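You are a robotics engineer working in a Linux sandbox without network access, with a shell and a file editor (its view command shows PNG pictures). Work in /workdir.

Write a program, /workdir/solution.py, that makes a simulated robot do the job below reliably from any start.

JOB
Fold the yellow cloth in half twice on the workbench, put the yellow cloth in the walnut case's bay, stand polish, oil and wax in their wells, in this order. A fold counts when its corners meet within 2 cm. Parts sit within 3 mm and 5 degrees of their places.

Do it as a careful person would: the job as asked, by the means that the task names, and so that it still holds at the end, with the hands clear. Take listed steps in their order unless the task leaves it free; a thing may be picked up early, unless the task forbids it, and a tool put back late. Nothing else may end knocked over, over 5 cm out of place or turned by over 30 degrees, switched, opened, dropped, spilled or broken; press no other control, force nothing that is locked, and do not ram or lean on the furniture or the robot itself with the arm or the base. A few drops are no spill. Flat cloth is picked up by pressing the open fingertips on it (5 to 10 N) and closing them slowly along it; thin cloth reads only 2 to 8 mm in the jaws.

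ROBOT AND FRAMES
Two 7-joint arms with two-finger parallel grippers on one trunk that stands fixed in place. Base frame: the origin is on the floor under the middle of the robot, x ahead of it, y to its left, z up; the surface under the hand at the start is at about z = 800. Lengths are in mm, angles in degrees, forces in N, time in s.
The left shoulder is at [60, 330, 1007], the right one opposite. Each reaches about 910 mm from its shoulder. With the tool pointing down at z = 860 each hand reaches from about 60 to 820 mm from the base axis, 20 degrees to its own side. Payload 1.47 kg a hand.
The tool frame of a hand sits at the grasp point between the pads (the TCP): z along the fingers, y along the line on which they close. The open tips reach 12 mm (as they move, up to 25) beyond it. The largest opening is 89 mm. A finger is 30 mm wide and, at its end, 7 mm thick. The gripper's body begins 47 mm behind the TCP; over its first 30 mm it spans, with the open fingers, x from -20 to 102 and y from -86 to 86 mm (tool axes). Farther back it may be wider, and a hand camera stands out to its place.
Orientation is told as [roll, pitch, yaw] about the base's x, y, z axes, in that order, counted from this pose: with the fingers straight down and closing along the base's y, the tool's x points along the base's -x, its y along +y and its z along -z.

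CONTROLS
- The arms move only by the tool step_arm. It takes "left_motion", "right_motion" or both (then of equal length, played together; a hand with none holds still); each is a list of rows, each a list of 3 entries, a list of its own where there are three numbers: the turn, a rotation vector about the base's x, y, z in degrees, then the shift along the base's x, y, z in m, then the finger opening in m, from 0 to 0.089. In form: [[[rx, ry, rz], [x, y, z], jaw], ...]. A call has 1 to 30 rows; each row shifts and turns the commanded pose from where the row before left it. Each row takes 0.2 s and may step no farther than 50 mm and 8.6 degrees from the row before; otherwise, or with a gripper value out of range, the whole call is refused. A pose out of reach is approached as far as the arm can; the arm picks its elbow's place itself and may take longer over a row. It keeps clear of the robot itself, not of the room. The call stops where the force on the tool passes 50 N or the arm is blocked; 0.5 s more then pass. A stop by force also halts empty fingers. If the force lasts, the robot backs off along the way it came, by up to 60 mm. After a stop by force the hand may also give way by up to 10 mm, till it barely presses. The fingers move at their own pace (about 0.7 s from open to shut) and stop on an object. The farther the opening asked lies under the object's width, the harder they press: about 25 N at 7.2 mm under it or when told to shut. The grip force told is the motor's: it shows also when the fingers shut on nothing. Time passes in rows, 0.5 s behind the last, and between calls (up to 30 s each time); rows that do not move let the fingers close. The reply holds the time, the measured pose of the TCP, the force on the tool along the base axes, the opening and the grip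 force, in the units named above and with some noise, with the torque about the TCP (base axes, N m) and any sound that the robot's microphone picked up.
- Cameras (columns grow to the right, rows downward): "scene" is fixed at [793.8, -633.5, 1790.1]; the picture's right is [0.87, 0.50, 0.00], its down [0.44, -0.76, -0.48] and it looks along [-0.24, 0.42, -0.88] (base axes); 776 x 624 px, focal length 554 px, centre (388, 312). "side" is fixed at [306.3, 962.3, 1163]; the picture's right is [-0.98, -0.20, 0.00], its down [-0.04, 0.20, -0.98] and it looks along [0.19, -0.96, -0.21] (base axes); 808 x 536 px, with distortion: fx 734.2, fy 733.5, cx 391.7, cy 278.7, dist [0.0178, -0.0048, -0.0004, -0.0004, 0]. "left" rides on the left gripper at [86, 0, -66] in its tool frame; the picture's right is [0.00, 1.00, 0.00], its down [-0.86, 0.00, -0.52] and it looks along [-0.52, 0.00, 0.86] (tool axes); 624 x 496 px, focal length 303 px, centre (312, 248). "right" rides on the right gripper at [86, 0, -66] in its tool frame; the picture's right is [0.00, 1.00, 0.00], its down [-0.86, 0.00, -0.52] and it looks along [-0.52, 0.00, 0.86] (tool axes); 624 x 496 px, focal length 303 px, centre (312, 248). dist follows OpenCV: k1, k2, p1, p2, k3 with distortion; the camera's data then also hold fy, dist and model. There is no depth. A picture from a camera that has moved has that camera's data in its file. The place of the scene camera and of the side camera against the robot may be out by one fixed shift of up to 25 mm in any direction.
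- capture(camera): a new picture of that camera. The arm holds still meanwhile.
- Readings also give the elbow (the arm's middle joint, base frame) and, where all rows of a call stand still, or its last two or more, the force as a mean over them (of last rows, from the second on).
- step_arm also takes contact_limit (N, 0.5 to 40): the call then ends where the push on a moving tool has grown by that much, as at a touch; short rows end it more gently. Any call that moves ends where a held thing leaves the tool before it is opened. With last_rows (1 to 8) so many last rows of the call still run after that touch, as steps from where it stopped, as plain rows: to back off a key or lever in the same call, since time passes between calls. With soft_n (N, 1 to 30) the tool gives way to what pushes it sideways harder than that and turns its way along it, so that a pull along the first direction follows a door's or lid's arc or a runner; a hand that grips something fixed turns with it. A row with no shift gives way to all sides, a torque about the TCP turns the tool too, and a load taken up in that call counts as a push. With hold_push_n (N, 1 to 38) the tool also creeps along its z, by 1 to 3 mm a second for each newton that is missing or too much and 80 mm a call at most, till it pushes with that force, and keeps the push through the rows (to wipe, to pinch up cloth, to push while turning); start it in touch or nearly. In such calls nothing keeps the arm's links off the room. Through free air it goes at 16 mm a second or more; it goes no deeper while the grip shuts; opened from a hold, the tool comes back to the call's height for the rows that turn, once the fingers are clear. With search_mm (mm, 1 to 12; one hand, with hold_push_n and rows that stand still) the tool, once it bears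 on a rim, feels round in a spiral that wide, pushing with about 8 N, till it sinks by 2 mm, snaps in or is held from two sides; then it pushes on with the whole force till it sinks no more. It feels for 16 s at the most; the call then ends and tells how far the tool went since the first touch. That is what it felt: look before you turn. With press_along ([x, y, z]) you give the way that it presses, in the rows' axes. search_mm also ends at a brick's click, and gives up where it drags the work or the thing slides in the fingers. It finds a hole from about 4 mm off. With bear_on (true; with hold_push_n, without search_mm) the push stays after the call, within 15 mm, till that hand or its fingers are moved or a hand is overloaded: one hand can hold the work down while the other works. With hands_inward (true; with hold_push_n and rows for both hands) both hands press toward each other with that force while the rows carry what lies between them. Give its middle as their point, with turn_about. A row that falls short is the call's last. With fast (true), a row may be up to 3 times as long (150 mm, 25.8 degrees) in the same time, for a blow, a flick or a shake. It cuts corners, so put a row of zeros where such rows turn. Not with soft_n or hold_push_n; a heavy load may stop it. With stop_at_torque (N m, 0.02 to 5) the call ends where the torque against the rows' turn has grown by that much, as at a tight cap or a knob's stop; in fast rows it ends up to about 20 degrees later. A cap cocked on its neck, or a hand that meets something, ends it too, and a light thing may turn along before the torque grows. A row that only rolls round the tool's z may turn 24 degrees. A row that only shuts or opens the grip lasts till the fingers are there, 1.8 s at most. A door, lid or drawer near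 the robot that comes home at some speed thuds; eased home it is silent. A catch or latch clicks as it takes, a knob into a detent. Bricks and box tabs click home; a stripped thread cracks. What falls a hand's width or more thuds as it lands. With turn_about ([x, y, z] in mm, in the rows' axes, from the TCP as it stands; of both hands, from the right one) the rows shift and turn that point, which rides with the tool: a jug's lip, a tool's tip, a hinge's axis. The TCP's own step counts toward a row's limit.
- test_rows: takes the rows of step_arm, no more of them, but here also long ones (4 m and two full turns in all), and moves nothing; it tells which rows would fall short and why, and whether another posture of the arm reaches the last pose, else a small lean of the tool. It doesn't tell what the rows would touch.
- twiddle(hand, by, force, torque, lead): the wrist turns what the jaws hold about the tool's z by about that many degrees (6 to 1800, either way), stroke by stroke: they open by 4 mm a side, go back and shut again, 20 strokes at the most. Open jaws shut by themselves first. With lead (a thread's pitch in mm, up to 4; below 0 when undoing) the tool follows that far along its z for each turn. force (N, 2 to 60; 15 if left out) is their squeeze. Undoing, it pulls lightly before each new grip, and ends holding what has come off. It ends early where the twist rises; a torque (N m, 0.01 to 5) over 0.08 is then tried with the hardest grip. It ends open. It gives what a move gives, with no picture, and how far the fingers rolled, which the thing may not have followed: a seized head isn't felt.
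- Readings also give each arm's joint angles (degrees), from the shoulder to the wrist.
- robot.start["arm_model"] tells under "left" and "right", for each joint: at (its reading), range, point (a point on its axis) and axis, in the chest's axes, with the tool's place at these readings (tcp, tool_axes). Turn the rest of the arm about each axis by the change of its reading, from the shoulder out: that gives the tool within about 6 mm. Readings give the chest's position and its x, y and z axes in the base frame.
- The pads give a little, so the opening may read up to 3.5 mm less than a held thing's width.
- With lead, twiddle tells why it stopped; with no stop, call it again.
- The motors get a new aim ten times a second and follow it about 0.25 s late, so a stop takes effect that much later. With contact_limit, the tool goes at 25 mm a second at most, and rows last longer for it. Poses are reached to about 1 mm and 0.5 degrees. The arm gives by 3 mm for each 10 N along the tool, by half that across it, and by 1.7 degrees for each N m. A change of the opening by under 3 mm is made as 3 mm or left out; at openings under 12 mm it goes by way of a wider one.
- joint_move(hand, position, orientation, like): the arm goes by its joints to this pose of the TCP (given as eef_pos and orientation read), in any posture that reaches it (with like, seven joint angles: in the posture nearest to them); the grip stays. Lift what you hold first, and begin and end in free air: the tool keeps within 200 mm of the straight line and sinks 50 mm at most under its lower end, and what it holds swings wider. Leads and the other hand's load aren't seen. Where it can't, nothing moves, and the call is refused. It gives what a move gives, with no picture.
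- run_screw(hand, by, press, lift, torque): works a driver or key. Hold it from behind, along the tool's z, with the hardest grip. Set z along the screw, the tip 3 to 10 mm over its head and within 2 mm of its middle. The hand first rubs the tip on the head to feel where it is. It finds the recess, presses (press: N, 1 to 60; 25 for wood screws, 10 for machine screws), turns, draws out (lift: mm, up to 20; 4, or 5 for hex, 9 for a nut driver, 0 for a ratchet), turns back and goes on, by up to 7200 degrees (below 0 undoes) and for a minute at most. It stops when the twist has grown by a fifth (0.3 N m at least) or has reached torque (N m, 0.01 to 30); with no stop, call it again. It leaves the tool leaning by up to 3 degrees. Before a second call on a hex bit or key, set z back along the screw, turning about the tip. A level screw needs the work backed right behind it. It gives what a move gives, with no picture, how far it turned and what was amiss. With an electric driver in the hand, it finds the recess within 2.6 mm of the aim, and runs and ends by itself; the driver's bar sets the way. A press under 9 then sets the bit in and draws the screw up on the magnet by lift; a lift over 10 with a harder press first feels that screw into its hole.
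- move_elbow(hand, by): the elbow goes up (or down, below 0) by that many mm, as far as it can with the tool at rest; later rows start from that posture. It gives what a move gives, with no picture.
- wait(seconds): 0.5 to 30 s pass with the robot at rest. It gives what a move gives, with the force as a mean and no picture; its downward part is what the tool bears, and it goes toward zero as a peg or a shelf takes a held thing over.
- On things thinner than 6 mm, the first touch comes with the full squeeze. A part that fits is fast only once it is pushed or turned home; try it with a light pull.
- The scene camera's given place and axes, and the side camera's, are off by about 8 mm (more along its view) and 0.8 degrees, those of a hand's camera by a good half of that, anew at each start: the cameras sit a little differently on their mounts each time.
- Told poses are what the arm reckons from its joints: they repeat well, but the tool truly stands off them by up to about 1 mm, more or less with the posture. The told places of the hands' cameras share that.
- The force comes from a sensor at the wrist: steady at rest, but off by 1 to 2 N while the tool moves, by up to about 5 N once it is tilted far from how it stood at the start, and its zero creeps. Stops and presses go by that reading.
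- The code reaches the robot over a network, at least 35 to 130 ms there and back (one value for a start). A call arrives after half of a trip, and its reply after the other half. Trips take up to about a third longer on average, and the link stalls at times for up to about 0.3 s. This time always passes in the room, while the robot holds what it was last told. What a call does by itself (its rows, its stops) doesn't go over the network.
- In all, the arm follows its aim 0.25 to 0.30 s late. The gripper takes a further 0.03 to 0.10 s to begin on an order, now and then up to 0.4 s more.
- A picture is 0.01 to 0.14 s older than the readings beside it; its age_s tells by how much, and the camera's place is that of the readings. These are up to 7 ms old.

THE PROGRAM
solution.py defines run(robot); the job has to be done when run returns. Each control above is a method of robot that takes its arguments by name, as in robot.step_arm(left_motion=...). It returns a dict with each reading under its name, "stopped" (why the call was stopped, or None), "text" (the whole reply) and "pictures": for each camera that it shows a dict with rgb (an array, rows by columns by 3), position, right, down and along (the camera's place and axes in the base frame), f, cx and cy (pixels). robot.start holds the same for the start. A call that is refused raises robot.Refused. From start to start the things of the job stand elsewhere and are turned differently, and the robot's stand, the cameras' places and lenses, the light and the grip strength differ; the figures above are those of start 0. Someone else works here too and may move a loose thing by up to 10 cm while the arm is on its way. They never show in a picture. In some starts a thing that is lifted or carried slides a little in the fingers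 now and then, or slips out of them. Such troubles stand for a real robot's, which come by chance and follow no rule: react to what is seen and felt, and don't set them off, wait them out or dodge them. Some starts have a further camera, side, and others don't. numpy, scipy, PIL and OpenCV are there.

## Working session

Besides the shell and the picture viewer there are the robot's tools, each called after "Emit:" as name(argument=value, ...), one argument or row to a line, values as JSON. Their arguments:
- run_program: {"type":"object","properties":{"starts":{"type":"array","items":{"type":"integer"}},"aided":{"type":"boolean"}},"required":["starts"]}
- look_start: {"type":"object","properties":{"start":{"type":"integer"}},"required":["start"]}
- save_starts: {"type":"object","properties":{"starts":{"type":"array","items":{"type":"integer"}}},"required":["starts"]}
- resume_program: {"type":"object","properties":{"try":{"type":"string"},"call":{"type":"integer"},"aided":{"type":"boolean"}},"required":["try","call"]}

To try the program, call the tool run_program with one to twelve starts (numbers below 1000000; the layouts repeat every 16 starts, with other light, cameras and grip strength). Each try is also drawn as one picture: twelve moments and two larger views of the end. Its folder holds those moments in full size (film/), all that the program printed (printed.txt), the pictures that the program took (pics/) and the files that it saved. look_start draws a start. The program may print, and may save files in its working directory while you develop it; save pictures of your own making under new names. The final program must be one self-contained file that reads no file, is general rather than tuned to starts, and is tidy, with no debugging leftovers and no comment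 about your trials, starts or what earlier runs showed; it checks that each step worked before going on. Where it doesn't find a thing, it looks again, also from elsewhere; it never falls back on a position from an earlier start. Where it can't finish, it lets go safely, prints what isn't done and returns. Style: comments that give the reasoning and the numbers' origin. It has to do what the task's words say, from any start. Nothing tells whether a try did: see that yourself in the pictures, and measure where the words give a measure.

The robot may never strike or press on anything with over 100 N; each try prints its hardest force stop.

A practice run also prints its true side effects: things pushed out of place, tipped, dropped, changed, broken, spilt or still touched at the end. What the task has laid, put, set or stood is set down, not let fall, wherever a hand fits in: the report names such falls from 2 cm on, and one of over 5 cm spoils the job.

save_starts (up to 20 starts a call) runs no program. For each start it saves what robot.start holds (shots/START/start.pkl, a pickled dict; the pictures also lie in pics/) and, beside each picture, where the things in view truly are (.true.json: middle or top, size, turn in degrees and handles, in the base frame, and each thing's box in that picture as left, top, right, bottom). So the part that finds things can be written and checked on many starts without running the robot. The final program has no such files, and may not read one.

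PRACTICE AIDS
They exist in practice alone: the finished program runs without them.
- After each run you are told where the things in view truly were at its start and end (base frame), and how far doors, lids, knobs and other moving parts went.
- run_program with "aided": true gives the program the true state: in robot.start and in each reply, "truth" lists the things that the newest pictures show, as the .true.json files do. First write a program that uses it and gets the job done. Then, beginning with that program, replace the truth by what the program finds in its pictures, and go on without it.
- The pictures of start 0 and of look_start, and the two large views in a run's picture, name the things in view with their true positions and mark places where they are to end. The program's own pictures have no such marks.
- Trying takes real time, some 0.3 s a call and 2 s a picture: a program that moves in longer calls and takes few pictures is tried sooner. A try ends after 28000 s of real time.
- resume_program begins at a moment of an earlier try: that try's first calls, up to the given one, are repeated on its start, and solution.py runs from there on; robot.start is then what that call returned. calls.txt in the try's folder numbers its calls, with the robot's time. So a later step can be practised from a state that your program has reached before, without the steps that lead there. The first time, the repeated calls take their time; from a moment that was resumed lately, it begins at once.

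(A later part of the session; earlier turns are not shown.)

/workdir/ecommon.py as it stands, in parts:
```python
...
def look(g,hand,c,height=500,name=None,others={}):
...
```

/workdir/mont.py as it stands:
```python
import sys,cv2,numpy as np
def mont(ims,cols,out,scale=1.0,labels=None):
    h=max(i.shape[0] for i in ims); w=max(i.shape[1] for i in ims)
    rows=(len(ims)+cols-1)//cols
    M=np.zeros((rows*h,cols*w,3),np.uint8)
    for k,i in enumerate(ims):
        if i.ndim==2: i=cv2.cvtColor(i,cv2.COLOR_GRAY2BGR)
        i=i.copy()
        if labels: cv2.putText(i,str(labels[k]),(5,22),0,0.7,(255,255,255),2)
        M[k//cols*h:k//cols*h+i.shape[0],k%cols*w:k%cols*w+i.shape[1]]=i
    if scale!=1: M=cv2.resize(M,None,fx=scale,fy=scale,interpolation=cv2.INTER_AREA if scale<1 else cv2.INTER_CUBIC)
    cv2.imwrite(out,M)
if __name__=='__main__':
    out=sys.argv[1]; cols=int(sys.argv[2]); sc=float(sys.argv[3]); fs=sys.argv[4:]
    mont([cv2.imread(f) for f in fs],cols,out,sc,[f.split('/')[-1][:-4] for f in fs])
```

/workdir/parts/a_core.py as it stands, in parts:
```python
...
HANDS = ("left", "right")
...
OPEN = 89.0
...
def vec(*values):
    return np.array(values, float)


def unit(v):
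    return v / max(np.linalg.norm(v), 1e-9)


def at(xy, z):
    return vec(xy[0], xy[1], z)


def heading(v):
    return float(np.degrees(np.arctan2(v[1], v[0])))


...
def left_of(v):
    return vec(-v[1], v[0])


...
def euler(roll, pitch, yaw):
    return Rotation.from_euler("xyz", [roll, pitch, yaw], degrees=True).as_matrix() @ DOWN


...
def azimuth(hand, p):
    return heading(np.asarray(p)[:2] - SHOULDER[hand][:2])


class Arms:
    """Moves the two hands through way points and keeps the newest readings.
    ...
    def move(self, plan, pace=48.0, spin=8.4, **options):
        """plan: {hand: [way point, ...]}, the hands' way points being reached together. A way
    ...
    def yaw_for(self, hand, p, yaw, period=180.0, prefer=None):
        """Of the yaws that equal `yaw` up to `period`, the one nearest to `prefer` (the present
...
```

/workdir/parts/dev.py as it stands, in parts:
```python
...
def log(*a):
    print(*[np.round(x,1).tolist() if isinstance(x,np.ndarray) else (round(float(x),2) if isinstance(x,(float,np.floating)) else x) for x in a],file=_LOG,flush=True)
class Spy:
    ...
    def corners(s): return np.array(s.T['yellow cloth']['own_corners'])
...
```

```bash
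cd /workdir; sed 's/stopped in row//; s/the force on the tool.*//' runs/005_start14/log.txt | cut -c1-190; ls runs/005_start14/pics | grep png; python3 mont.py v/a.png 2 0.9 $(ls runs/005_start14/pics/*.png | tail -3 | head -2) runs/005_start14/L3.png
```

```text
#1 cap left [[396, 272, 807], [451, -10, 816], [703, 16, 805], [676, 270, 803]] 0.87 822.0
#2 t=73.9(8s) l[411.1, 257.1, 838.8] [0, 0, -130] F[-0.2, 0.0, 0.2] w49.6 g0| r[463.6, 8.3, 838.3] [0, 0, 145] F[-0.1, 0.1, -0.3] w48.8 g0| 
#3 t=76.0(7s) l[411.9, 256.6, 823.6] [0, 0, -130] F[-0.5, 0.5, 1.7] w49.6 g0|  8 (left hand): 
#4 t=78.1(9s) r[463.9, 9.2, 824.2] [0, 0, 145] F[-0.8, -0.2, 1.6] w48.8 g0|  8 (right hand): 
#5 t=79.1(5s) l[413.0, 256.1, 823.2] [0, 0, -130] F[-0.8, -0.6, 4.7] w49.9 g1| r[463.4, 9.2, 823.1] [0, 0, 144] F[-0.8, 0.4, 3.9] w49.3 g0| 
#6 t=81.9(16s) l[414.9, 254.5, 825.8] [1, 0, -130] F[2.1, -2.7, 7.4] w12.5 g2| r[464.4, 11.5, 825.4] [-1, 0, 144] F[0.2, 3.3, 5.8] w12.5 g1| 
#7 t=83.2(8s) l[414.7, 254.9, 825.6] [0, 0, -130] F[1.5, -2.7, 7.1] w3.5 g3| r[464.0, 11.8, 825.0] [0, 0, 144] F[-0.7, 3.1, 6.0] w1.9 g28| 
#8 t=84.0(5s) l[411.6, 256.1, 826.1] [-1, 0, -130] F[0.3, -2.5, 0.5] w3.5 g3| r[463.4, 8.8, 825.8] [0, 0, 144] F[-0.6, 2.4, -0.4] w1.9 g28| 
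L 252.38 dy -11.96
#9 t=90.7(37s) l[600.4, 268.1, 840.6] [0, 0, -142] F[0.0, -2.1, 0.5] w1.6 g28| r[599.5, 12.0, 840.2] [0, 0, 132] F[-0.2, 2.2, -0.1] w1.9 g28| 
#10 t=91.5(5s) l[600.4, 267.7, 832.2] [0, 0, -142] F[0.0, -2.4, 1.0] w1.6 g28| r[599.4, 11.5, 831.9] [0, 0, 132] F[-0.2, 2.7, 0.1] w1.9 g28| 
#11 cap left [[612, 277, 819], [601, 10, 825], [389, -53, 801], [346, 227, 808]] 0.82 828.0
#12 cap right [[612, 277, 819], [601, 10, 825], [389, -53, 801], [346, 227, 808]] 0.82 828.0
#13 t=94.1(9s) l[599.4, 269.0, 899.2] [0, 0, -142] F[-0.3, 0.0, 0.2] w39.7 g0| r[599.2, 10.8, 899.4] [0, 0, 132] F[-0.3, 0.4, -0.1] w40.0 g0| 
#14 t=96.8(4s) l[401.2, 141.2, 1211.3] [0, 17, -180] F[-0.1, 0.0, 0.4] w88.8 g0| r[329.0, -301.3, 1048.7] [0, 0, 132] F[-0.1, -0.1, -0.1] w40.0 g0| 
#15 cap left [[621, 272, 818], [579, 10, 813], [400, -57, 801], [347, 224, 809]] 0.83 825.0
035_left.png
048_left.png
049_right.png
053_left.png
```

View /workdir/v/a.png

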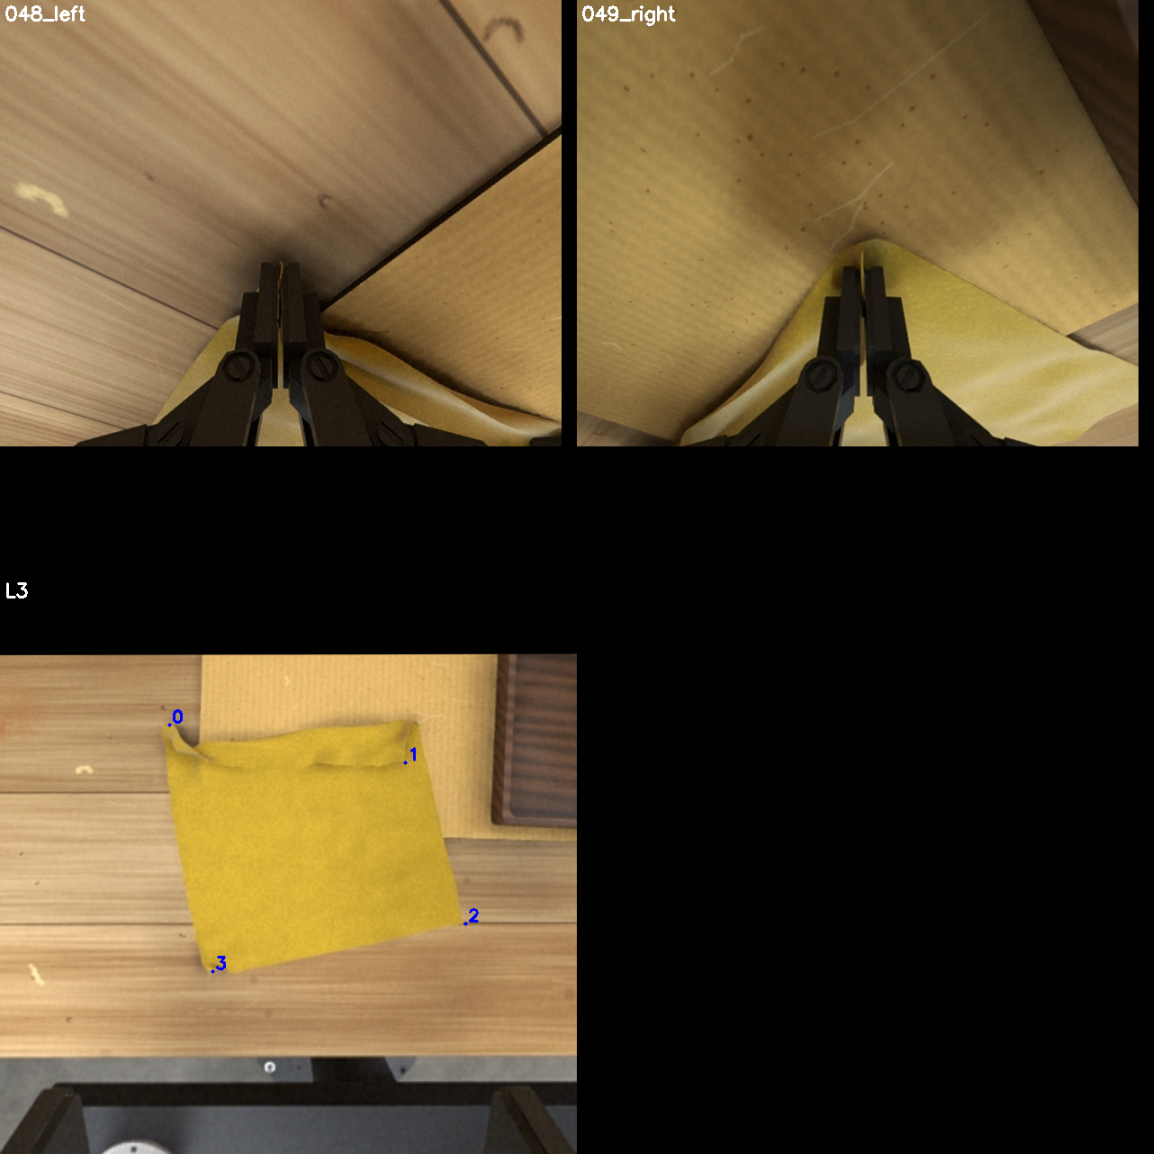

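```bash
cd /workdir; cat >> ecommon.py <<'E'
def pinch2(g,spots,w=50,inset=22,press=3.0):
    P={h:v+d*inset for h,(v,d) in spots.items()}
    g.move({h:[dict(p=at(P[h],880),yaw=g.yaw_for(h,P[h],heading(spots[h][1])+90,prefer=azimuth(h,P[h])+180),pitch=0,roll=0,jaw=w),dict(z=838)] for h in spots})
    for h in spots:
        g.move({h:[dict(z=815,pace=3)]},contact_limit=4)
    g.move({h:[dict(z=g.aim[h][2]-press),dict(rows=1)] for h in spots})
    g.move({h:[dict(jaw=14,rows=3)] for h in spots})
    g.move({h:[dict(jaw=0)] for h in spots})
    g.move({h:[dict(z=g.aim[h][2]+8)] for h in spots})
def side(g,hand,target,yaw,dist=170,pitch=-25):
    R=euler(0,pitch,yaw); along=R@vec(-0.52,0,0.86)
    return dict(p=target-along*dist-R@vec(86,0,-66),yaw=yaw,pitch=pitch,roll=0,jaw=OPEN)
E
cat > e5.py <<'E'
def run(robot):
    robot=Spy(robot); g=Arms(robot)
    x0=250; c=vec(x0+215,140)
    robot.capture(camera='left'); C=robot.corners()[:,:2]; m=C.mean(0)
    e=unit(C[3]-C[2]); n=-left_of(e)
    pinch2(g,{'left':(C[3]-e*20,n),'right':(C[2]+e*20,n)},w=40,inset=17)
    robot.capture(camera='left');robot.capture(camera='right')
    L=np.linalg.norm(g.aim['left'][:2]-g.aim['right'][:2])
    dy=90-heading(g.aim['left'][:2]-g.aim['right'][:2])
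    log('L',L,'dy',dy)
    pl={}
    for h,s in (('left',1),('right',-1)):
        y=c[1]+s*(L+2)/2
        pl[h]=[dict(p=vec(480,y,1130),yaw=g.aim[h][5]+dy),dict(p=vec(x0+400,y,1140)),dict(rows=2),dict(p=vec(x0+370,y,1075),pace=30),dict(p=vec(x0+130,y,865),pace=35),dict(p=vec(x0+70,y,850),pace=25),dict(z=832)]
    g.move(pl)
    robot.capture(camera='left');robot.capture(camera='right')
    g.move({h:[dict(jaw=40),dict(z=900)] for h in HANDS})
    look(g,'left',c,500,'L3',{'right':[dict(p=vec(330,-300,1050))]})
E
cat parts/a_core.py parts/dev.py ecommon.py e5.py > solution.py; python3 -c "import solution"; tail -3 runs/005_start14/calls.txt
cat > show.sh <<'E'
#!/bin/bash
# show.sh try : compact log
sed 's/stopped in row//; s/the force on the tool.*/touch/' runs/$1/log.txt | cut -c1-${2:-190}
E
chmod +x show.sh
```

```text
36 94.1 s step_arm
37 96.8 s step_arm
38 96.9 s capture
```

Emit:
resume_program(
  try="005_start14",
  call=37,
  aided=true,
)

```text
start 14: the program ran to its end; ended at 131 s after 16 calls; force stops 0; side effects: none; picture: runs/006_start14/film.png
truly, at the start (base frame, mm): yellow cloth middle [618.0, 313.0, 825.0], its own corners [[671.0, 320.0, 801.0], [614.0, 402.0, 801.0], [674.0, 351.0, 827.0], [574.0, 215.0, 806.0]], 19% lying open; workbench top [510.0, 20.0, 802.0], turned -90.0 degrees; walnut case's bay top [604.0, -192.0, 812.0], turned -93.0 degrees; walnut case middle [602.0, -232.0, 818.0], turned -93.0 degrees; guitar polish bottle middle [666.0, -430.0, 854.0], turned -89.0 degrees; fretboard oil bottle middle [592.0, -427.0, 846.0], turned -86.0 degrees; fret wax tin middle [517.0, -424.0, 822.0], turned -93.0 degrees; drill chuck middle [700.0, -750.0, 1132.0], turned to -0.2 degrees (shut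 0.0, open 360.0); drill quill middle [700.0, -750.0, 1240.0], slid to 48.6 (shut 0.0, open 60.0); plywood board middle [678.0, -751.0, 977.0], turned -91.0 degrees; grip mat middle [685.0, -765.0, 972.0], its own corners [[552.0, -560.0, 972.0], [552.0, -961.0, 972.0], [760.0, -974.0, 972.0], [850.0, -560.0, 972.0]], 100% lying open
truly, at the end (base frame, mm): yellow cloth middle [429.0, 154.0, 803.0], its own corners [[562.0, 309.0, 804.0], [575.0, 21.0, 805.0], [293.0, -2.0, 801.0], [293.0, 274.0, 818.0]], 96% lying open; workbench top [510.0, 20.0, 802.0], turned -90.0 degrees; walnut case's bay top [604.0, -192.0, 812.0], turned -93.0 degrees; walnut case middle [602.0, -232.0, 818.0], turned -93.0 degrees; guitar polish bottle middle [666.0, -431.0, 854.0], turned -89.0 degrees; fretboard oil bottle middle [592.0, -427.0, 846.0], turned -86.0 degrees; fret wax tin middle [517.0, -424.0, 822.0], turned -93.0 degrees; right bench drawer middle [471.0, -330.0, 678.0], slid to 0.0 (shut 0.0, open 340.0); cardboard sheet middle [667.0, -155.0, 802.0], turned -92.0 degrees
truly, parts that move: drill chuck turns from 0 (shut) to 360 (open) degrees: -0.2 at the start, -0.2 to -0.2 on the way, -0.2 at the end; drill quill slides from 0 (shut) to 60 (open) mm: 48.6 at the start, 48.6 to 48.6 on the way, 48.6 at the end; right bench drawer slides from 0 (shut) to 340 (open) mm: 0 at the start, 0 to 0 on the way, 0 at the end; left bench drawer slides from 0 (shut) to 340 (open) mm: 0 at the start, 0 to 0 on the way, 0 at the end; vise jaw slides from 0 (shut) to 90 (open) mm: 80 at the start, 80 to 80 on the way, 80 at the end; vise handle turns from 0 (shut) to 8100 (open) degrees: 7200 at the start, 7200 to 7200 on the way, 7200 at the end
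```

```bash
cd /workdir; ./show.sh 006_start14;  python3 mont.py v/a.png 3 0.8 $(ls runs/006_start14/pics/*.png | tail -5 | head -4) runs/006_start14/L3.png
```

```text
#1 cap left [[621, 272, 818], [579, 10, 813], [400, -57, 801], [347, 224, 809]] 0.83 825.0
#2 t=101.5(7s) l[367.4, 208.4, 837.8] [0, 0, 101] F[-0.4, -0.3, 0.1] w40.3 g0| r[413.2, -34.6, 837.5] [0, 0, -79] F[-0.1, 0.2, -0.4] w40.0 g0| 
#3 t=103.5(7s) l[368.5, 207.8, 825.3] [0, 0, 101] F[-0.5, -0.2, 0.9] w40.3 g0|  6 (left hand): touch
#4 t=105.5(9s) r[414.1, -34.7, 824.3] [0, 0, -79] F[0.2, 0.6, 1.1] w40.3 g0|  7 (right hand): touch
#5 t=106.5(4s) l[368.8, 207.6, 825.2] [0, 0, 101] F[-1.4, 0.6, 6.7] w40.8 g1| r[414.5, -34.5, 823.9] [1, 0, -79] F[0.0, -0.2, 5.1] w40.3 g0| 
#6 t=113.2(34s) l[370.0, 207.2, 826.2] [0, 0, 101] F[-1.2, -0.7, 8.4] w12.0 g1| r[415.1, -34.3, 825.3] [1, 0, -80] F[0.0, 0.0, 6.5] w11.2 g0| 
#7 t=118.8(34s) l[370.1, 207.4, 825.9] [0, 0, 101] F[-0.3, -0.5, 7.1] w3.2 g8| r[414.3, -34.1, 825.1] [0, 0, -79] F[-0.4, -0.3, 6.8] w2.4 g10| 
#8 t=119.6(5s) l[368.3, 208.0, 830.1] [0, 0, 101] F[-0.2, -0.4, 0.0] w2.9 g7| r[413.6, -35.3, 828.9] [0, 0, -79] F[-0.1, 0.5, -0.3] w1.9 g10| 
#9 cap left [[606, 282, 806], [564, 8, 812], [417, -53, 805], [366, 218, 816]] 0.77 823.0
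#10 cap right [[606, 282, 806], [564, 8, 812], [417, -54, 805], [366, 218, 816]] 0.77 823.0
L 246.75 dy -10.65
#11 t=126.6(43s) l[319.3, 264.7, 832.1] [0, 0, 90] F[-0.2, -0.4, 0.1] w2.9 g6| r[319.1, 15.8, 832.3] [0, 0, -90] F[-0.2, 0.8, 0.2] w1.9 g10| 
#12 cap left [[562, 309, 804], [575, 21, 805], [319, -2, 808], [319, 275, 818]] 0.89 822.0
#13 cap right [[562, 309, 804], [575, 21, 805], [319, -2, 808], [319, 275, 818]] 0.89 822.0
#14 t=128.6(6s) l[319.3, 264.6, 899.9] [0, 0, 90] F[-0.3, -0.1, -0.1] w40.0 g0| r[319.1, 15.2, 900.5] [0, 0, -90] F[-0.3, 0.3, -0.3] w40.3 g0| 
#15 t=130.8(3s) l[464.6, 203.3, 1211.8] [0, 17, 90] F[0.1, 0.0, -0.2] w88.8 g0| r[328.7, -300.4, 1050.0] [0, 0, -90] F[0.1, 0.4, -0.3] w40.0 g0| 
#16 cap left [[562, 309, 804], [575, 21, 805], [293, -2, 801], [293, 274, 818]] 0.96 818.0
```

View /workdir/v/a.png

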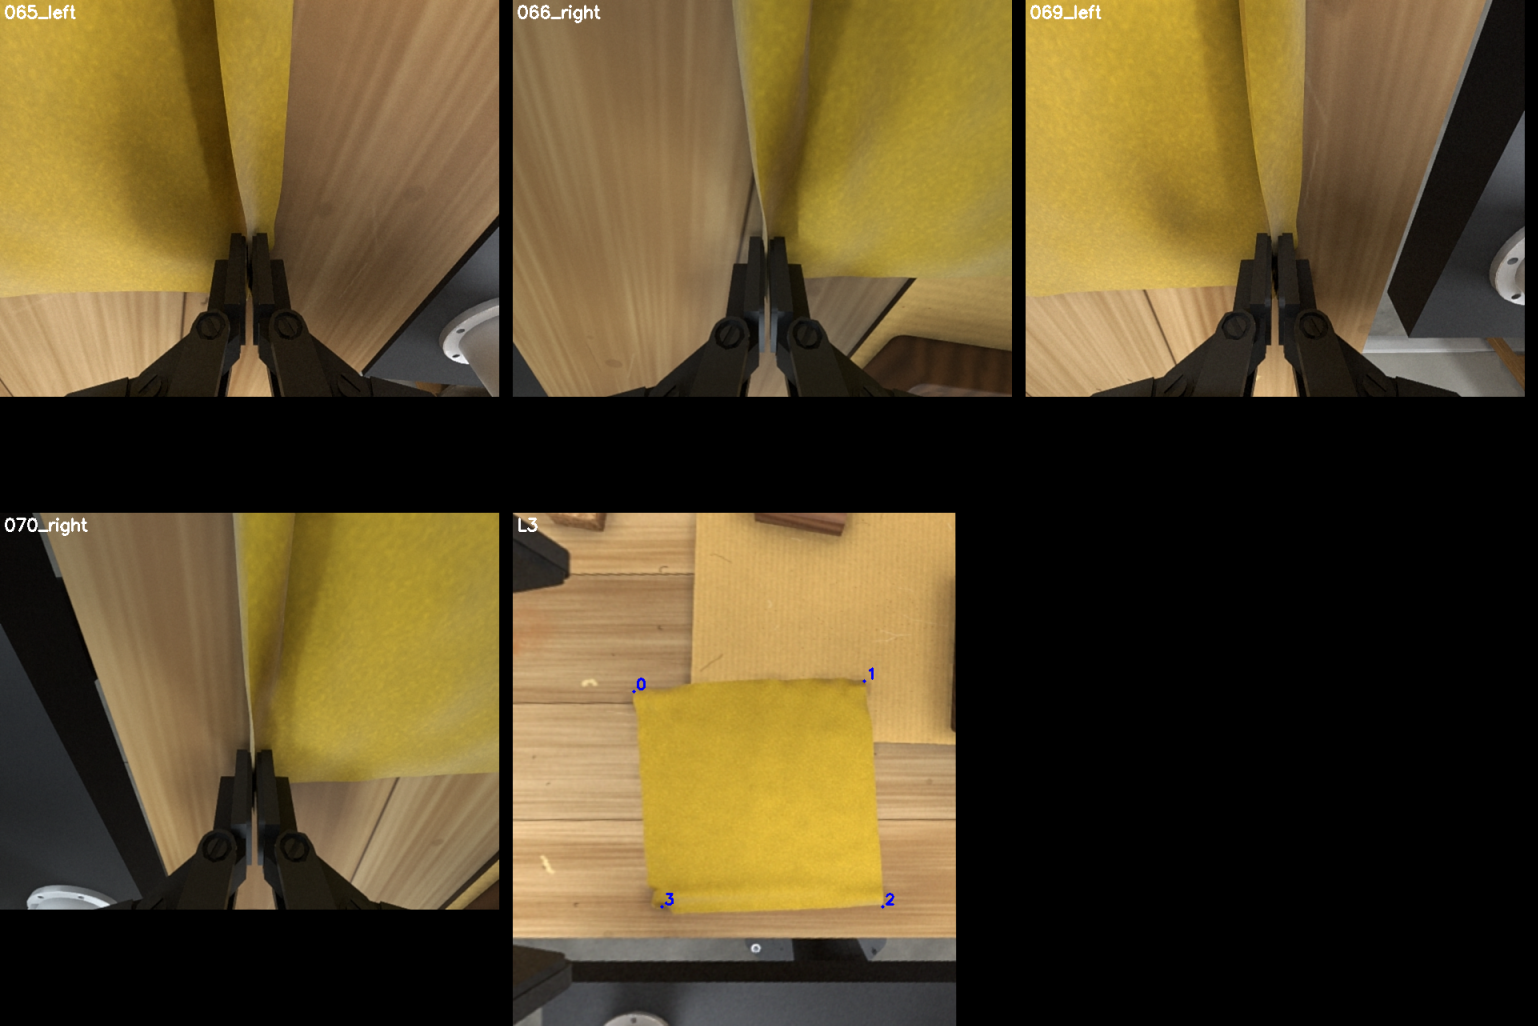

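```bash
cd /workdir; cat >> ecommon.py <<'E'
def arc(a,b,z0,z1,top,n=6):
    out=[]
    for t in np.arange(1,n+1)/n:
        s=(1-np.cos(np.pi*t))/2*0.5+t*0.5
        out.append(dict(p=at(a+(b-a)*s,z0+(z1-z0)*t+top*np.sin(np.pi*t)),pace=32))
    return out
def report(g):
    C=g.robot.corners(); log('  dist',*[(i,j,int(np.linalg.norm(C[i]-C[j]))) for i in range(4) for j in range(i) if np.linalg.norm(C[i]-C[j])<100])
E
cat > e6.py <<'E'
def run(robot):
    robot=Spy(robot); g=Arms(robot)
    x0=250; c=vec(x0+215,140)
    robot.capture(camera='left'); C=robot.corners()[:,:2]; m=C.mean(0)
    C[3]+=vec(0,10)
    e=unit(C[0]-C[1]); n=left_of(e)
    pinch2(g,{'left':(C[0]-e*16,n),'right':(C[1]+e*16,n)},w=36,inset=15)
    robot.capture(camera='left');robot.capture(camera='right')
    g.move({'left':arc(g.aim['left'][:2],C[3]-e*16-n*10,835,840,105),'right':arc(g.aim['right'][:2],C[2]+e*16-n*10,835,840,105)})
    robot.capture(camera='left');robot.capture(camera='right'); robot.capture(camera='side')
    g.move({h:[dict(jaw=40),dict(z=900)] for h in HANDS})
    look(g,'left',c-vec(100,0),330,'L3',{'right':[dict(p=vec(330,-300,1050))]}); report(g)
    robot.capture(camera='side')
E
cat parts/a_core.py parts/dev.py ecommon.py e6.py > solution.py; python3 -c "import solution"; tail -2 runs/006_start14/calls.txt
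```

```text
52 130.8 s step_arm
53 130.9 s capture
```

Emit:
resume_program(
  try="006_start14",
  call=52,
  aided=true,
)

```text
start 14: the program ran to its end; ended at 158 s after 18 calls; force stops 0; side effects: none; picture: runs/007_start14/film.png
truly, at the start (base frame, mm): yellow cloth middle [618.0, 313.0, 825.0], its own corners [[671.0, 320.0, 801.0], [614.0, 402.0, 801.0], [674.0, 351.0, 827.0], [574.0, 215.0, 806.0]], 19% lying open; workbench top [510.0, 20.0, 802.0], turned -90.0 degrees; walnut case's bay top [604.0, -192.0, 812.0], turned -93.0 degrees; walnut case middle [602.0, -232.0, 818.0], turned -93.0 degrees; guitar polish bottle middle [666.0, -430.0, 854.0], turned -89.0 degrees; fretboard oil bottle middle [592.0, -427.0, 846.0], turned -86.0 degrees; fret wax tin middle [517.0, -424.0, 822.0], turned -93.0 degrees; drill chuck middle [700.0, -750.0, 1132.0], turned to -0.2 degrees (shut 0.0, open 360.0); drill quill middle [700.0, -750.0, 1240.0], slid to 48.6 (shut 0.0, open 60.0); plywood board middle [678.0, -751.0, 977.0], turned -91.0 degrees; grip mat middle [685.0, -765.0, 972.0], its own corners [[552.0, -560.0, 972.0], [552.0, -961.0, 972.0], [760.0, -974.0, 972.0], [850.0, -560.0, 972.0]], 100% lying open
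truly, at the end (base frame, mm): yellow cloth middle [351.0, 146.0, 803.0], its own corners [[299.0, 285.0, 831.0], [314.0, -4.0, 804.0], [293.0, 1.0, 801.0], [299.0, 280.0, 805.0]], 45% lying open; workbench top [510.0, 20.0, 802.0], turned -90.0 degrees; walnut case's bay top [604.0, -192.0, 812.0], turned -93.0 degrees; walnut case middle [602.0, -232.0, 818.0], turned -93.0 degrees; guitar polish bottle middle [667.0, -431.0, 854.0], turned -89.0 degrees; fretboard oil bottle middle [592.0, -427.0, 846.0], turned -86.0 degrees; fret wax tin middle [517.0, -424.0, 822.0], turned -93.0 degrees; left bench drawer middle [472.0, 250.0, 678.0], slid to 0.0 (shut 0.0, open 340.0); right bench drawer middle [471.0, -330.0, 678.0], slid to 0.0 (shut 0.0, open 340.0); cardboard sheet middle [667.0, -155.0, 802.0], turned -92.0 degrees
truly, parts that move: drill chuck turns from 0 (shut) to 360 (open) degrees: -0.2 at the start, -0.2 to -0.2 on the way, -0.2 at the end; drill quill slides from 0 (shut) to 60 (open) mm: 48.6 at the start, 48.6 to 48.6 on the way, 48.6 at the end; right bench drawer slides from 0 (shut) to 340 (open) mm: 0 at the start, 0 to 0 on the way, 0 at the end; left bench drawer slides from 0 (shut) to 340 (open) mm: 0 at the start, 0 to 0 on the way, 0 at the end; vise jaw slides from 0 (shut) to 90 (open) mm: 80 at the start, 80 to 80 on the way, 80 at the end; vise handle turns from 0 (shut) to 8100 (open) degrees: 7200 at the start, 7200 to 7200 on the way, 7200 at the end
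```

```bash
cd /workdir; ./show.sh 007_start14;  python3 mont.py v/a.png 3 0.75 $(ls runs/007_start14/pics/*.png | tail -7)
```

```text
#1 cap left [[562, 309, 804], [575, 21, 805], [293, -2, 801], [293, 274, 818]] 0.96 818.0
#2 t=134.5(5s) l[546.7, 291.2, 838.2] [0, 0, 93] F[-0.3, -0.3, 0.0] w35.5 g0| r[560.2, 36.5, 839.7] [0, 0, -87] F[-0.1, 0.2, 0.0] w37.1 g0| 
#3 t=136.4(5s) l[548.2, 291.6, 825.8] [0, 0, 93] F[-0.2, -0.2, 0.8] w35.5 g1|  7 (left hand): touch
#4 t=138.3(6s) r[560.6, 36.7, 828.6] [0, 0, -87] F[-0.3, 0.3, 1.0] w34.4 g0|  6 (right hand): touch
#5 t=139.3(4s) l[548.5, 291.8, 825.8] [0, 0, 93] F[-1.5, -0.3, 6.0] w36.0 g1| r[560.7, 37.0, 828.6] [0, 0, -87] F[0.1, 0.3, 4.5] w34.4 g0| 
#6 t=141.4(10s) l[549.3, 291.9, 826.1] [0, 0, 93] F[0.3, -0.4, 5.3] w14.4 g0| r[560.4, 37.8, 829.4] [0, 0, -87] F[-0.7, 0.5, 5.6] w11.2 g0| 
#7 t=147.1(33s) l[549.3, 292.2, 825.8] [0, 0, 93] F[0.0, -0.3, 5.4] w4.5 g3| r[561.1, 37.6, 828.9] [0, 0, -87] F[-0.1, 0.4, 5.6] w3.2 g7| 
#8 t=149.1(13s) l[548.3, 292.0, 830.5] [0, 0, 93] F[-0.4, -0.2, 0.2] w1.9 g28| r[560.0, 36.9, 833.0] [0, 0, -87] F[0.0, 0.2, -0.2] w2.4 g4| 
#9 cap left [[548, 308, 807], [561, 21, 814], [303, 0, 801], [301, 277, 818]] 0.92 826.0
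#10 cap right [[548, 308, 808], [561, 21, 814], [303, 0, 801], [301, 277, 818]] 0.92 826.0
#11 t=153.3(24s) l[304.0, 269.1, 839.8] [0, 0, 93] F[-0.3, 0.0, 0.5] w1.9 g28| r[301.4, 14.4, 838.5] [0, 0, -87] F[0.0, 0.2, -0.2] w2.4 g4| 
#12 cap left [[304, 286, 817], [303, -2, 819], [297, 0, 801], [301, 280, 801]] 0.45 831.0
#13 cap right [[304, 286, 817], [303, -2, 819], [297, 0, 801], [301, 280, 801]] 0.45 831.0
#14 cap side [[304, 286, 817], [303, -2, 819], [297, 0, 801], [301, 280, 801]] 0.45 831.0
#15 t=155.2(8s) l[303.3, 269.6, 900.2] [0, 0, 93] F[-0.1, -0.1, -0.2] w40.0 g0| r[301.1, 14.3, 898.7] [0, 0, -87] F[0.2, 0.2, -0.6] w40.3 g0| 
#16 t=157.5(3s) l[365.6, 204.3, 1041.3] [0, 17, 90] F[-0.4, -0.5, -0.3] w88.8 g0| r[329.3, -299.8, 1049.4] [0, 0, -87] F[-0.1, 0.8, -0.6] w40.3 g0| 
#17 cap left [[299, 285, 831], [314, -4, 804], [293, 1, 801], [299, 280, 805]] 0.45 833.0
  dist (2, 1, 21) (3, 0, 26)
#18 cap side [[299, 285, 831], [314, -4, 804], [293, 1, 801], [299, 280, 805]] 0.45 833.0
```

View /workdir/v/a.png

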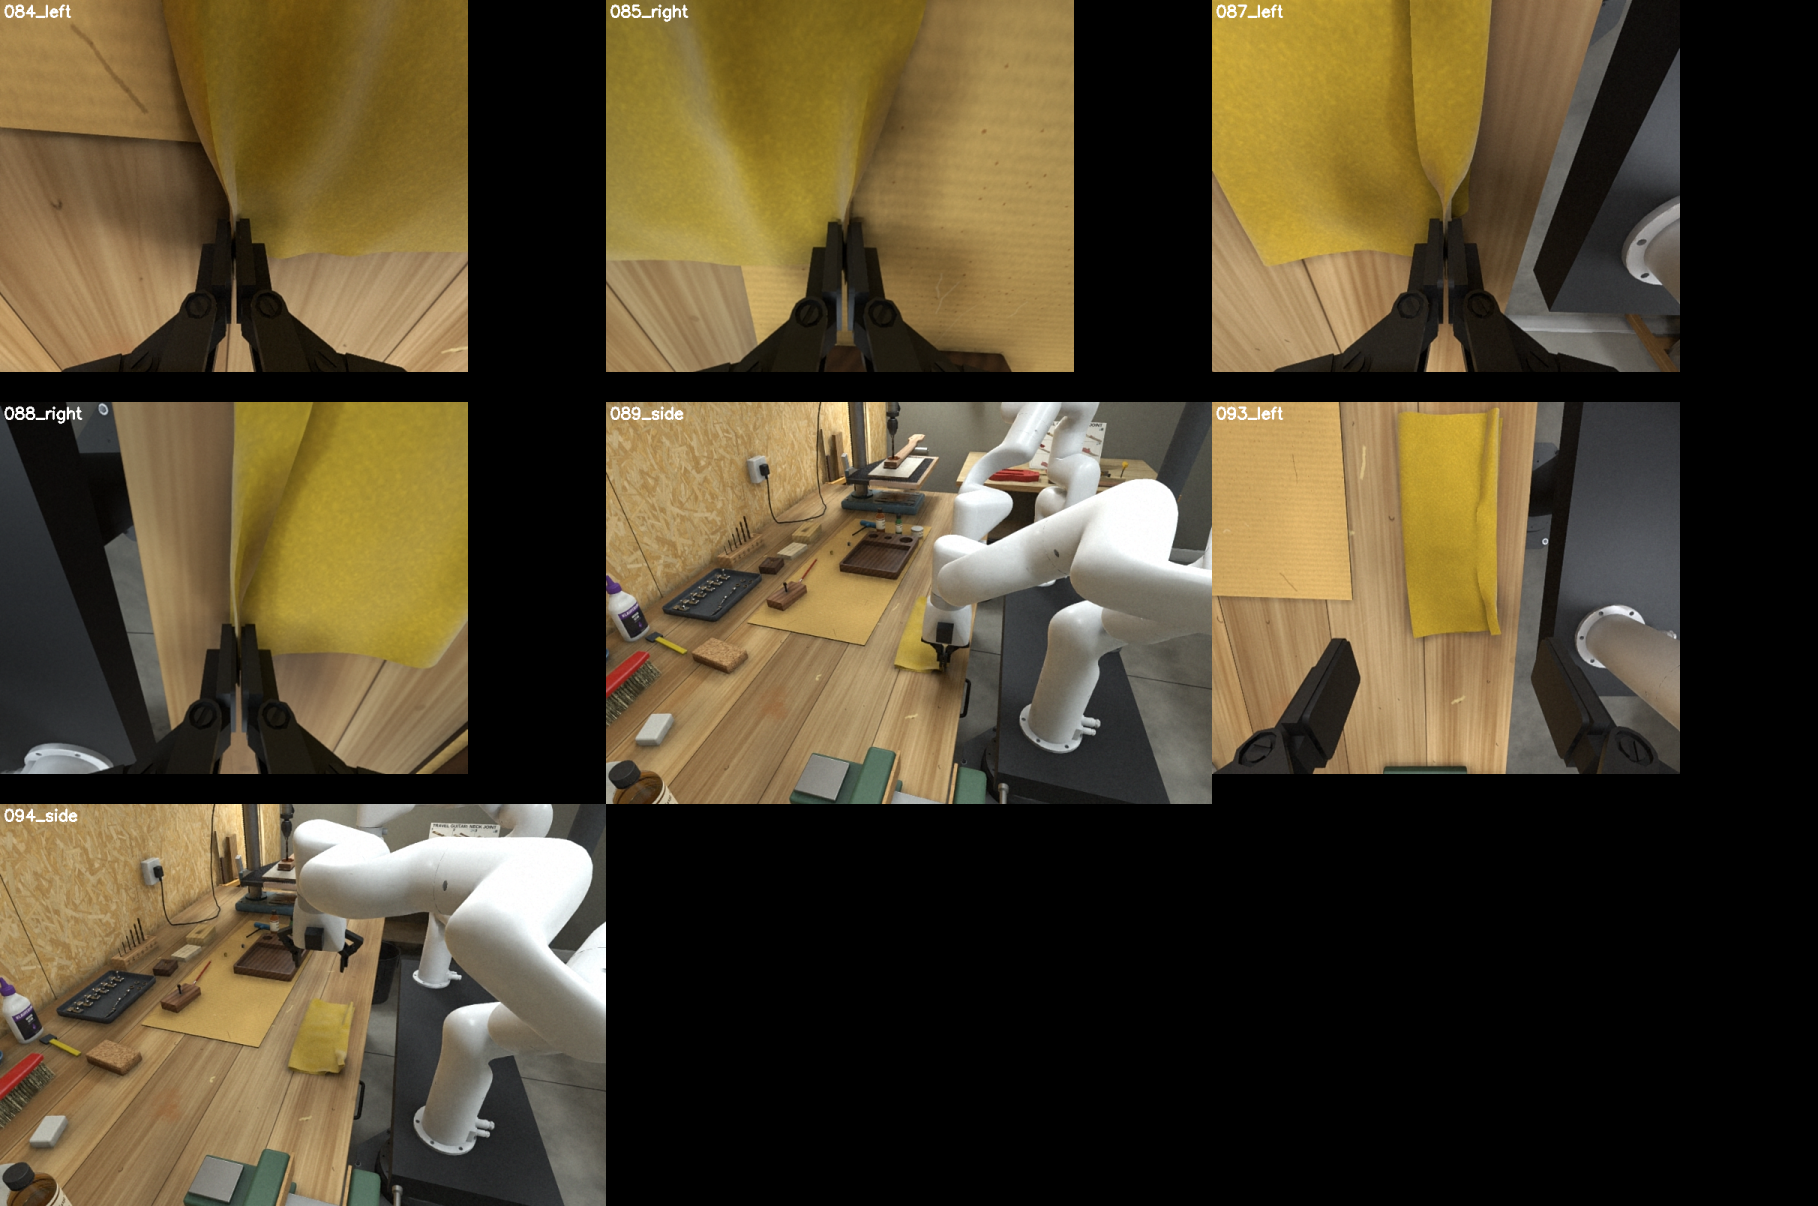

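```bash
cd /workdir; cat >> ecommon.py <<'E'
def pinch3(g,P,yaws,w=44,press=3.0,pitch=0):
    g.move({h:[dict(p=at(P[h],880),yaw=yaws[h],pitch=pitch,roll=0,jaw=w),dict(z=838)] for h in P})
    for h in P:
        g.move({h:[dict(z=815,pace=3)]},contact_limit=4)
    g.move({h:[dict(z=g.aim[h][2]-press),dict(rows=1)] for h in P})
    g.move({h:[dict(jaw=0,rows=4,z=g.aim[h][2]+0.4)] for h in P})
    g.move({h:[dict(z=g.aim[h][2]+8)] for h in P})
E
cat > e7.py <<'E'
def run(robot):
    robot=Spy(robot); g=Arms(robot)
    x0=250; c=vec(x0+215,140)
    robot.capture(camera='left'); C=robot.corners()[:,:2]; m=C.mean(0)
    C[3]+=vec(-4,10)
    a,b=(C[0]+C[1])/2,(C[2]+C[3])/2; e=unit(a-b)
    P={'left':a-e*17,'right':b+e*17}
    pinch3(g,P,{'left':g.yaw_for('left',a,heading(e)+180,360),'right':g.yaw_for('right',b,heading(e),360)})
    robot.capture(camera='left');robot.capture(camera='right')
    d=left_of(e)
    g.move({h:[dict(p=at(P[h]-d*0,995)),dict(p=at(P[h]-d*80,995)),dict(rows=3)] for h in P})
    robot.capture(camera='side')
    g.move({h:[dict(p=at(P[h]-d*50,960),pace=15),dict(p=at(P[h]+d*70,850),pace=25),dict(p=at(P[h]+d*110,834),pace=20)] for h in P})
    robot.capture(camera='left');robot.capture(camera='right')
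    g.move({h:[dict(jaw=40),dict(z=900)] for h in HANDS})
    look(g,'left',c,400,'L3',{'right':[dict(p=vec(330,-300,1050))]}); report(g)
E
cat parts/a_core.py parts/dev.py ecommon.py e7.py > solution.py; python3 -c "import solution"
```

```text
(no output)
```

Emit:
resume_program(
  try="006_start14",
  call=52,
  aided=true,
)

```text
start 14: the program ran to its end; ended at 161 s after 17 calls; force stops 0; side effects: none; picture: runs/008_start14/film.png
truly, at the start (base frame, mm): yellow cloth middle [618.0, 313.0, 825.0], its own corners [[671.0, 320.0, 801.0], [614.0, 402.0, 801.0], [674.0, 351.0, 827.0], [574.0, 215.0, 806.0]], 19% lying open; workbench top [510.0, 20.0, 802.0], turned -90.0 degrees; walnut case's bay top [604.0, -192.0, 812.0], turned -93.0 degrees; walnut case middle [602.0, -232.0, 818.0], turned -93.0 degrees; guitar polish bottle middle [666.0, -430.0, 854.0], turned -89.0 degrees; fretboard oil bottle middle [592.0, -427.0, 846.0], turned -86.0 degrees; fret wax tin middle [517.0, -424.0, 822.0], turned -93.0 degrees; drill chuck middle [700.0, -750.0, 1132.0], turned to -0.2 degrees (shut 0.0, open 360.0); drill quill middle [700.0, -750.0, 1240.0], slid to 48.6 (shut 0.0, open 60.0); plywood board middle [678.0, -751.0, 977.0], turned -91.0 degrees; grip mat middle [685.0, -765.0, 972.0], its own corners [[552.0, -560.0, 972.0], [552.0, -961.0, 972.0], [760.0, -974.0, 972.0], [850.0, -560.0, 972.0]], 100% lying open
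truly, at the end (base frame, mm): yellow cloth middle [425.0, 207.0, 804.0], its own corners [[575.0, 143.0, 811.0], [540.0, 151.0, 808.0], [282.0, 137.0, 801.0], [287.0, 146.0, 803.0]], 48% lying open; workbench top [510.0, 20.0, 802.0], turned -90.0 degrees; walnut case's bay top [604.0, -192.0, 812.0], turned -93.0 degrees; walnut case middle [602.0, -232.0, 818.0], turned -93.0 degrees; guitar polish bottle middle [666.0, -431.0, 854.0], turned -89.0 degrees; fretboard oil bottle middle [592.0, -427.0, 846.0], turned -86.0 degrees; fret wax tin middle [517.0, -424.0, 822.0], turned -93.0 degrees; right bench drawer middle [471.0, -330.0, 678.0], slid to 0.0 (shut 0.0, open 340.0); cardboard sheet middle [667.0, -155.0, 802.0], turned -92.0 degrees
truly, parts that move: drill chuck turns from 0 (shut) to 360 (open) degrees: -0.2 at the start, -0.2 to -0.2 on the way, -0.2 at the end; drill quill slides from 0 (shut) to 60 (open) mm: 48.6 at the start, 48.6 to 48.6 on the way, 48.6 at the end; right bench drawer slides from 0 (shut) to 340 (open) mm: 0 at the start, 0 to 0 on the way, 0 at the end; left bench drawer slides from 0 (shut) to 340 (open) mm: 0 at the start, 0 to 0 on the way, 0 at the end; vise jaw slides from 0 (shut) to 90 (open) mm: 80 at the start, 80 to 80 on the way, 80 at the end; vise handle turns from 0 (shut) to 8100 (open) degrees: 7200 at the start, 7200 to 7200 on the way, 7200 at the end
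```

```bash
cd /workdir; ./show.sh 008_start14;  python3 mont.py v/a.png 3 0.7 $(ls runs/008_start14/pics/*.png | tail -6)
```

```text
#1 cap left [[562, 309, 804], [575, 21, 805], [293, -2, 801], [293, 274, 818]] 0.96 818.0
#2 t=134.9(6s) l[550.4, 163.0, 838.5] [0, 0, -175] F[-0.2, 0.0, 0.0] w43.5 g0| r[308.4, 142.1, 838.6] [0, 0, 5] F[-0.2, 0.2, 0.0] w43.2 g0| 
#3 t=136.7(6s) l[551.7, 162.8, 828.9] [0, 0, -175] F[0.0, 0.0, 1.1] w43.5 g0|  6 (left hand): touch
#4 t=138.7(11s) r[308.6, 141.8, 824.5] [0, 0, 5] F[0.1, 0.2, 0.8] w43.2 g0|  7 (right hand): touch
#5 t=139.7(5s) l[552.2, 162.9, 828.8] [0, 0, -175] F[-0.9, 0.6, 5.1] w43.5 g0| r[309.0, 142.2, 824.1] [0, 0, 5] F[-0.2, -0.9, 4.6] w43.2 g1| 
#6 t=146.9(51s) l[552.3, 162.6, 829.8] [0, 0, -175] F[-0.6, -0.3, 6.3] w2.4 g5| r[309.8, 142.4, 825.1] [0, 0, 5] F[1.2, -0.9, 6.2] w2.4 g9| 
#7 t=148.5(9s) l[550.8, 162.8, 833.9] [0, 0, -175] F[-0.4, -0.3, 0.1] w2.4 g4| r[308.7, 142.5, 829.4] [0, 0, 5] F[0.7, 0.2, 0.0] w1.9 g9| 
#8 cap left [[569, 290, 802], [569, 54, 805], [285, 30, 801], [291, 254, 818]] 0.8 822.0
#9 cap right [[569, 290, 802], [569, 54, 805], [285, 30, 801], [291, 254, 818]] 0.8 822.0
#10 t=151.1(10s) l[557.8, 84.2, 995.0] [0, 0, -175] F[-0.7, -0.2, 0.1] w2.4 g5| r[314.3, 63.9, 994.4] [0, 0, 5] F[0.1, 0.4, -0.1] w1.9 g9| 
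#11 cap side [[580, 89, 842], [555, 73, 854], [287, 72, 856], [301, 90, 856]] 0.13 984.0
#12 t=154.8(14s) l[542.1, 273.9, 834.7] [0, 0, -175] F[-0.6, 0.1, 1.7] w2.4 g5| r[298.3, 253.1, 833.3] [0, 0, 5] F[0.8, 0.5, 0.0] w1.9 g9| 
#13 cap left [[579, 156, 809], [542, 162, 807], [280, 135, 801], [286, 145, 803]] 0.46 823.0
#14 cap right [[579, 156, 809], [542, 162, 807], [280, 135, 801], [286, 145, 803]] 0.46 823.0
#15 t=156.7(8s) l[541.6, 273.8, 899.8] [0, 0, -175] F[-0.4, 0.0, 0.0] w40.3 g0| r[297.7, 252.6, 898.6] [0, 0, 5] F[0.5, 0.3, -0.6] w40.0 g0| 
#16 t=160.4(6s) l[401.3, 141.4, 1110.5] [0, 17, 180] F[-0.6, -0.2, 0.5] w88.8 g0| r[329.8, -298.6, 1049.7] [0, 0, 5] F[0.2, 0.4, 0.0] w40.0 g0| 
#17 cap left [[575, 143, 811], [540, 151, 808], [282, 137, 801], [287, 146, 803]] 0.48 822.0
  dist (1, 0, 36) (3, 2, 10)
```

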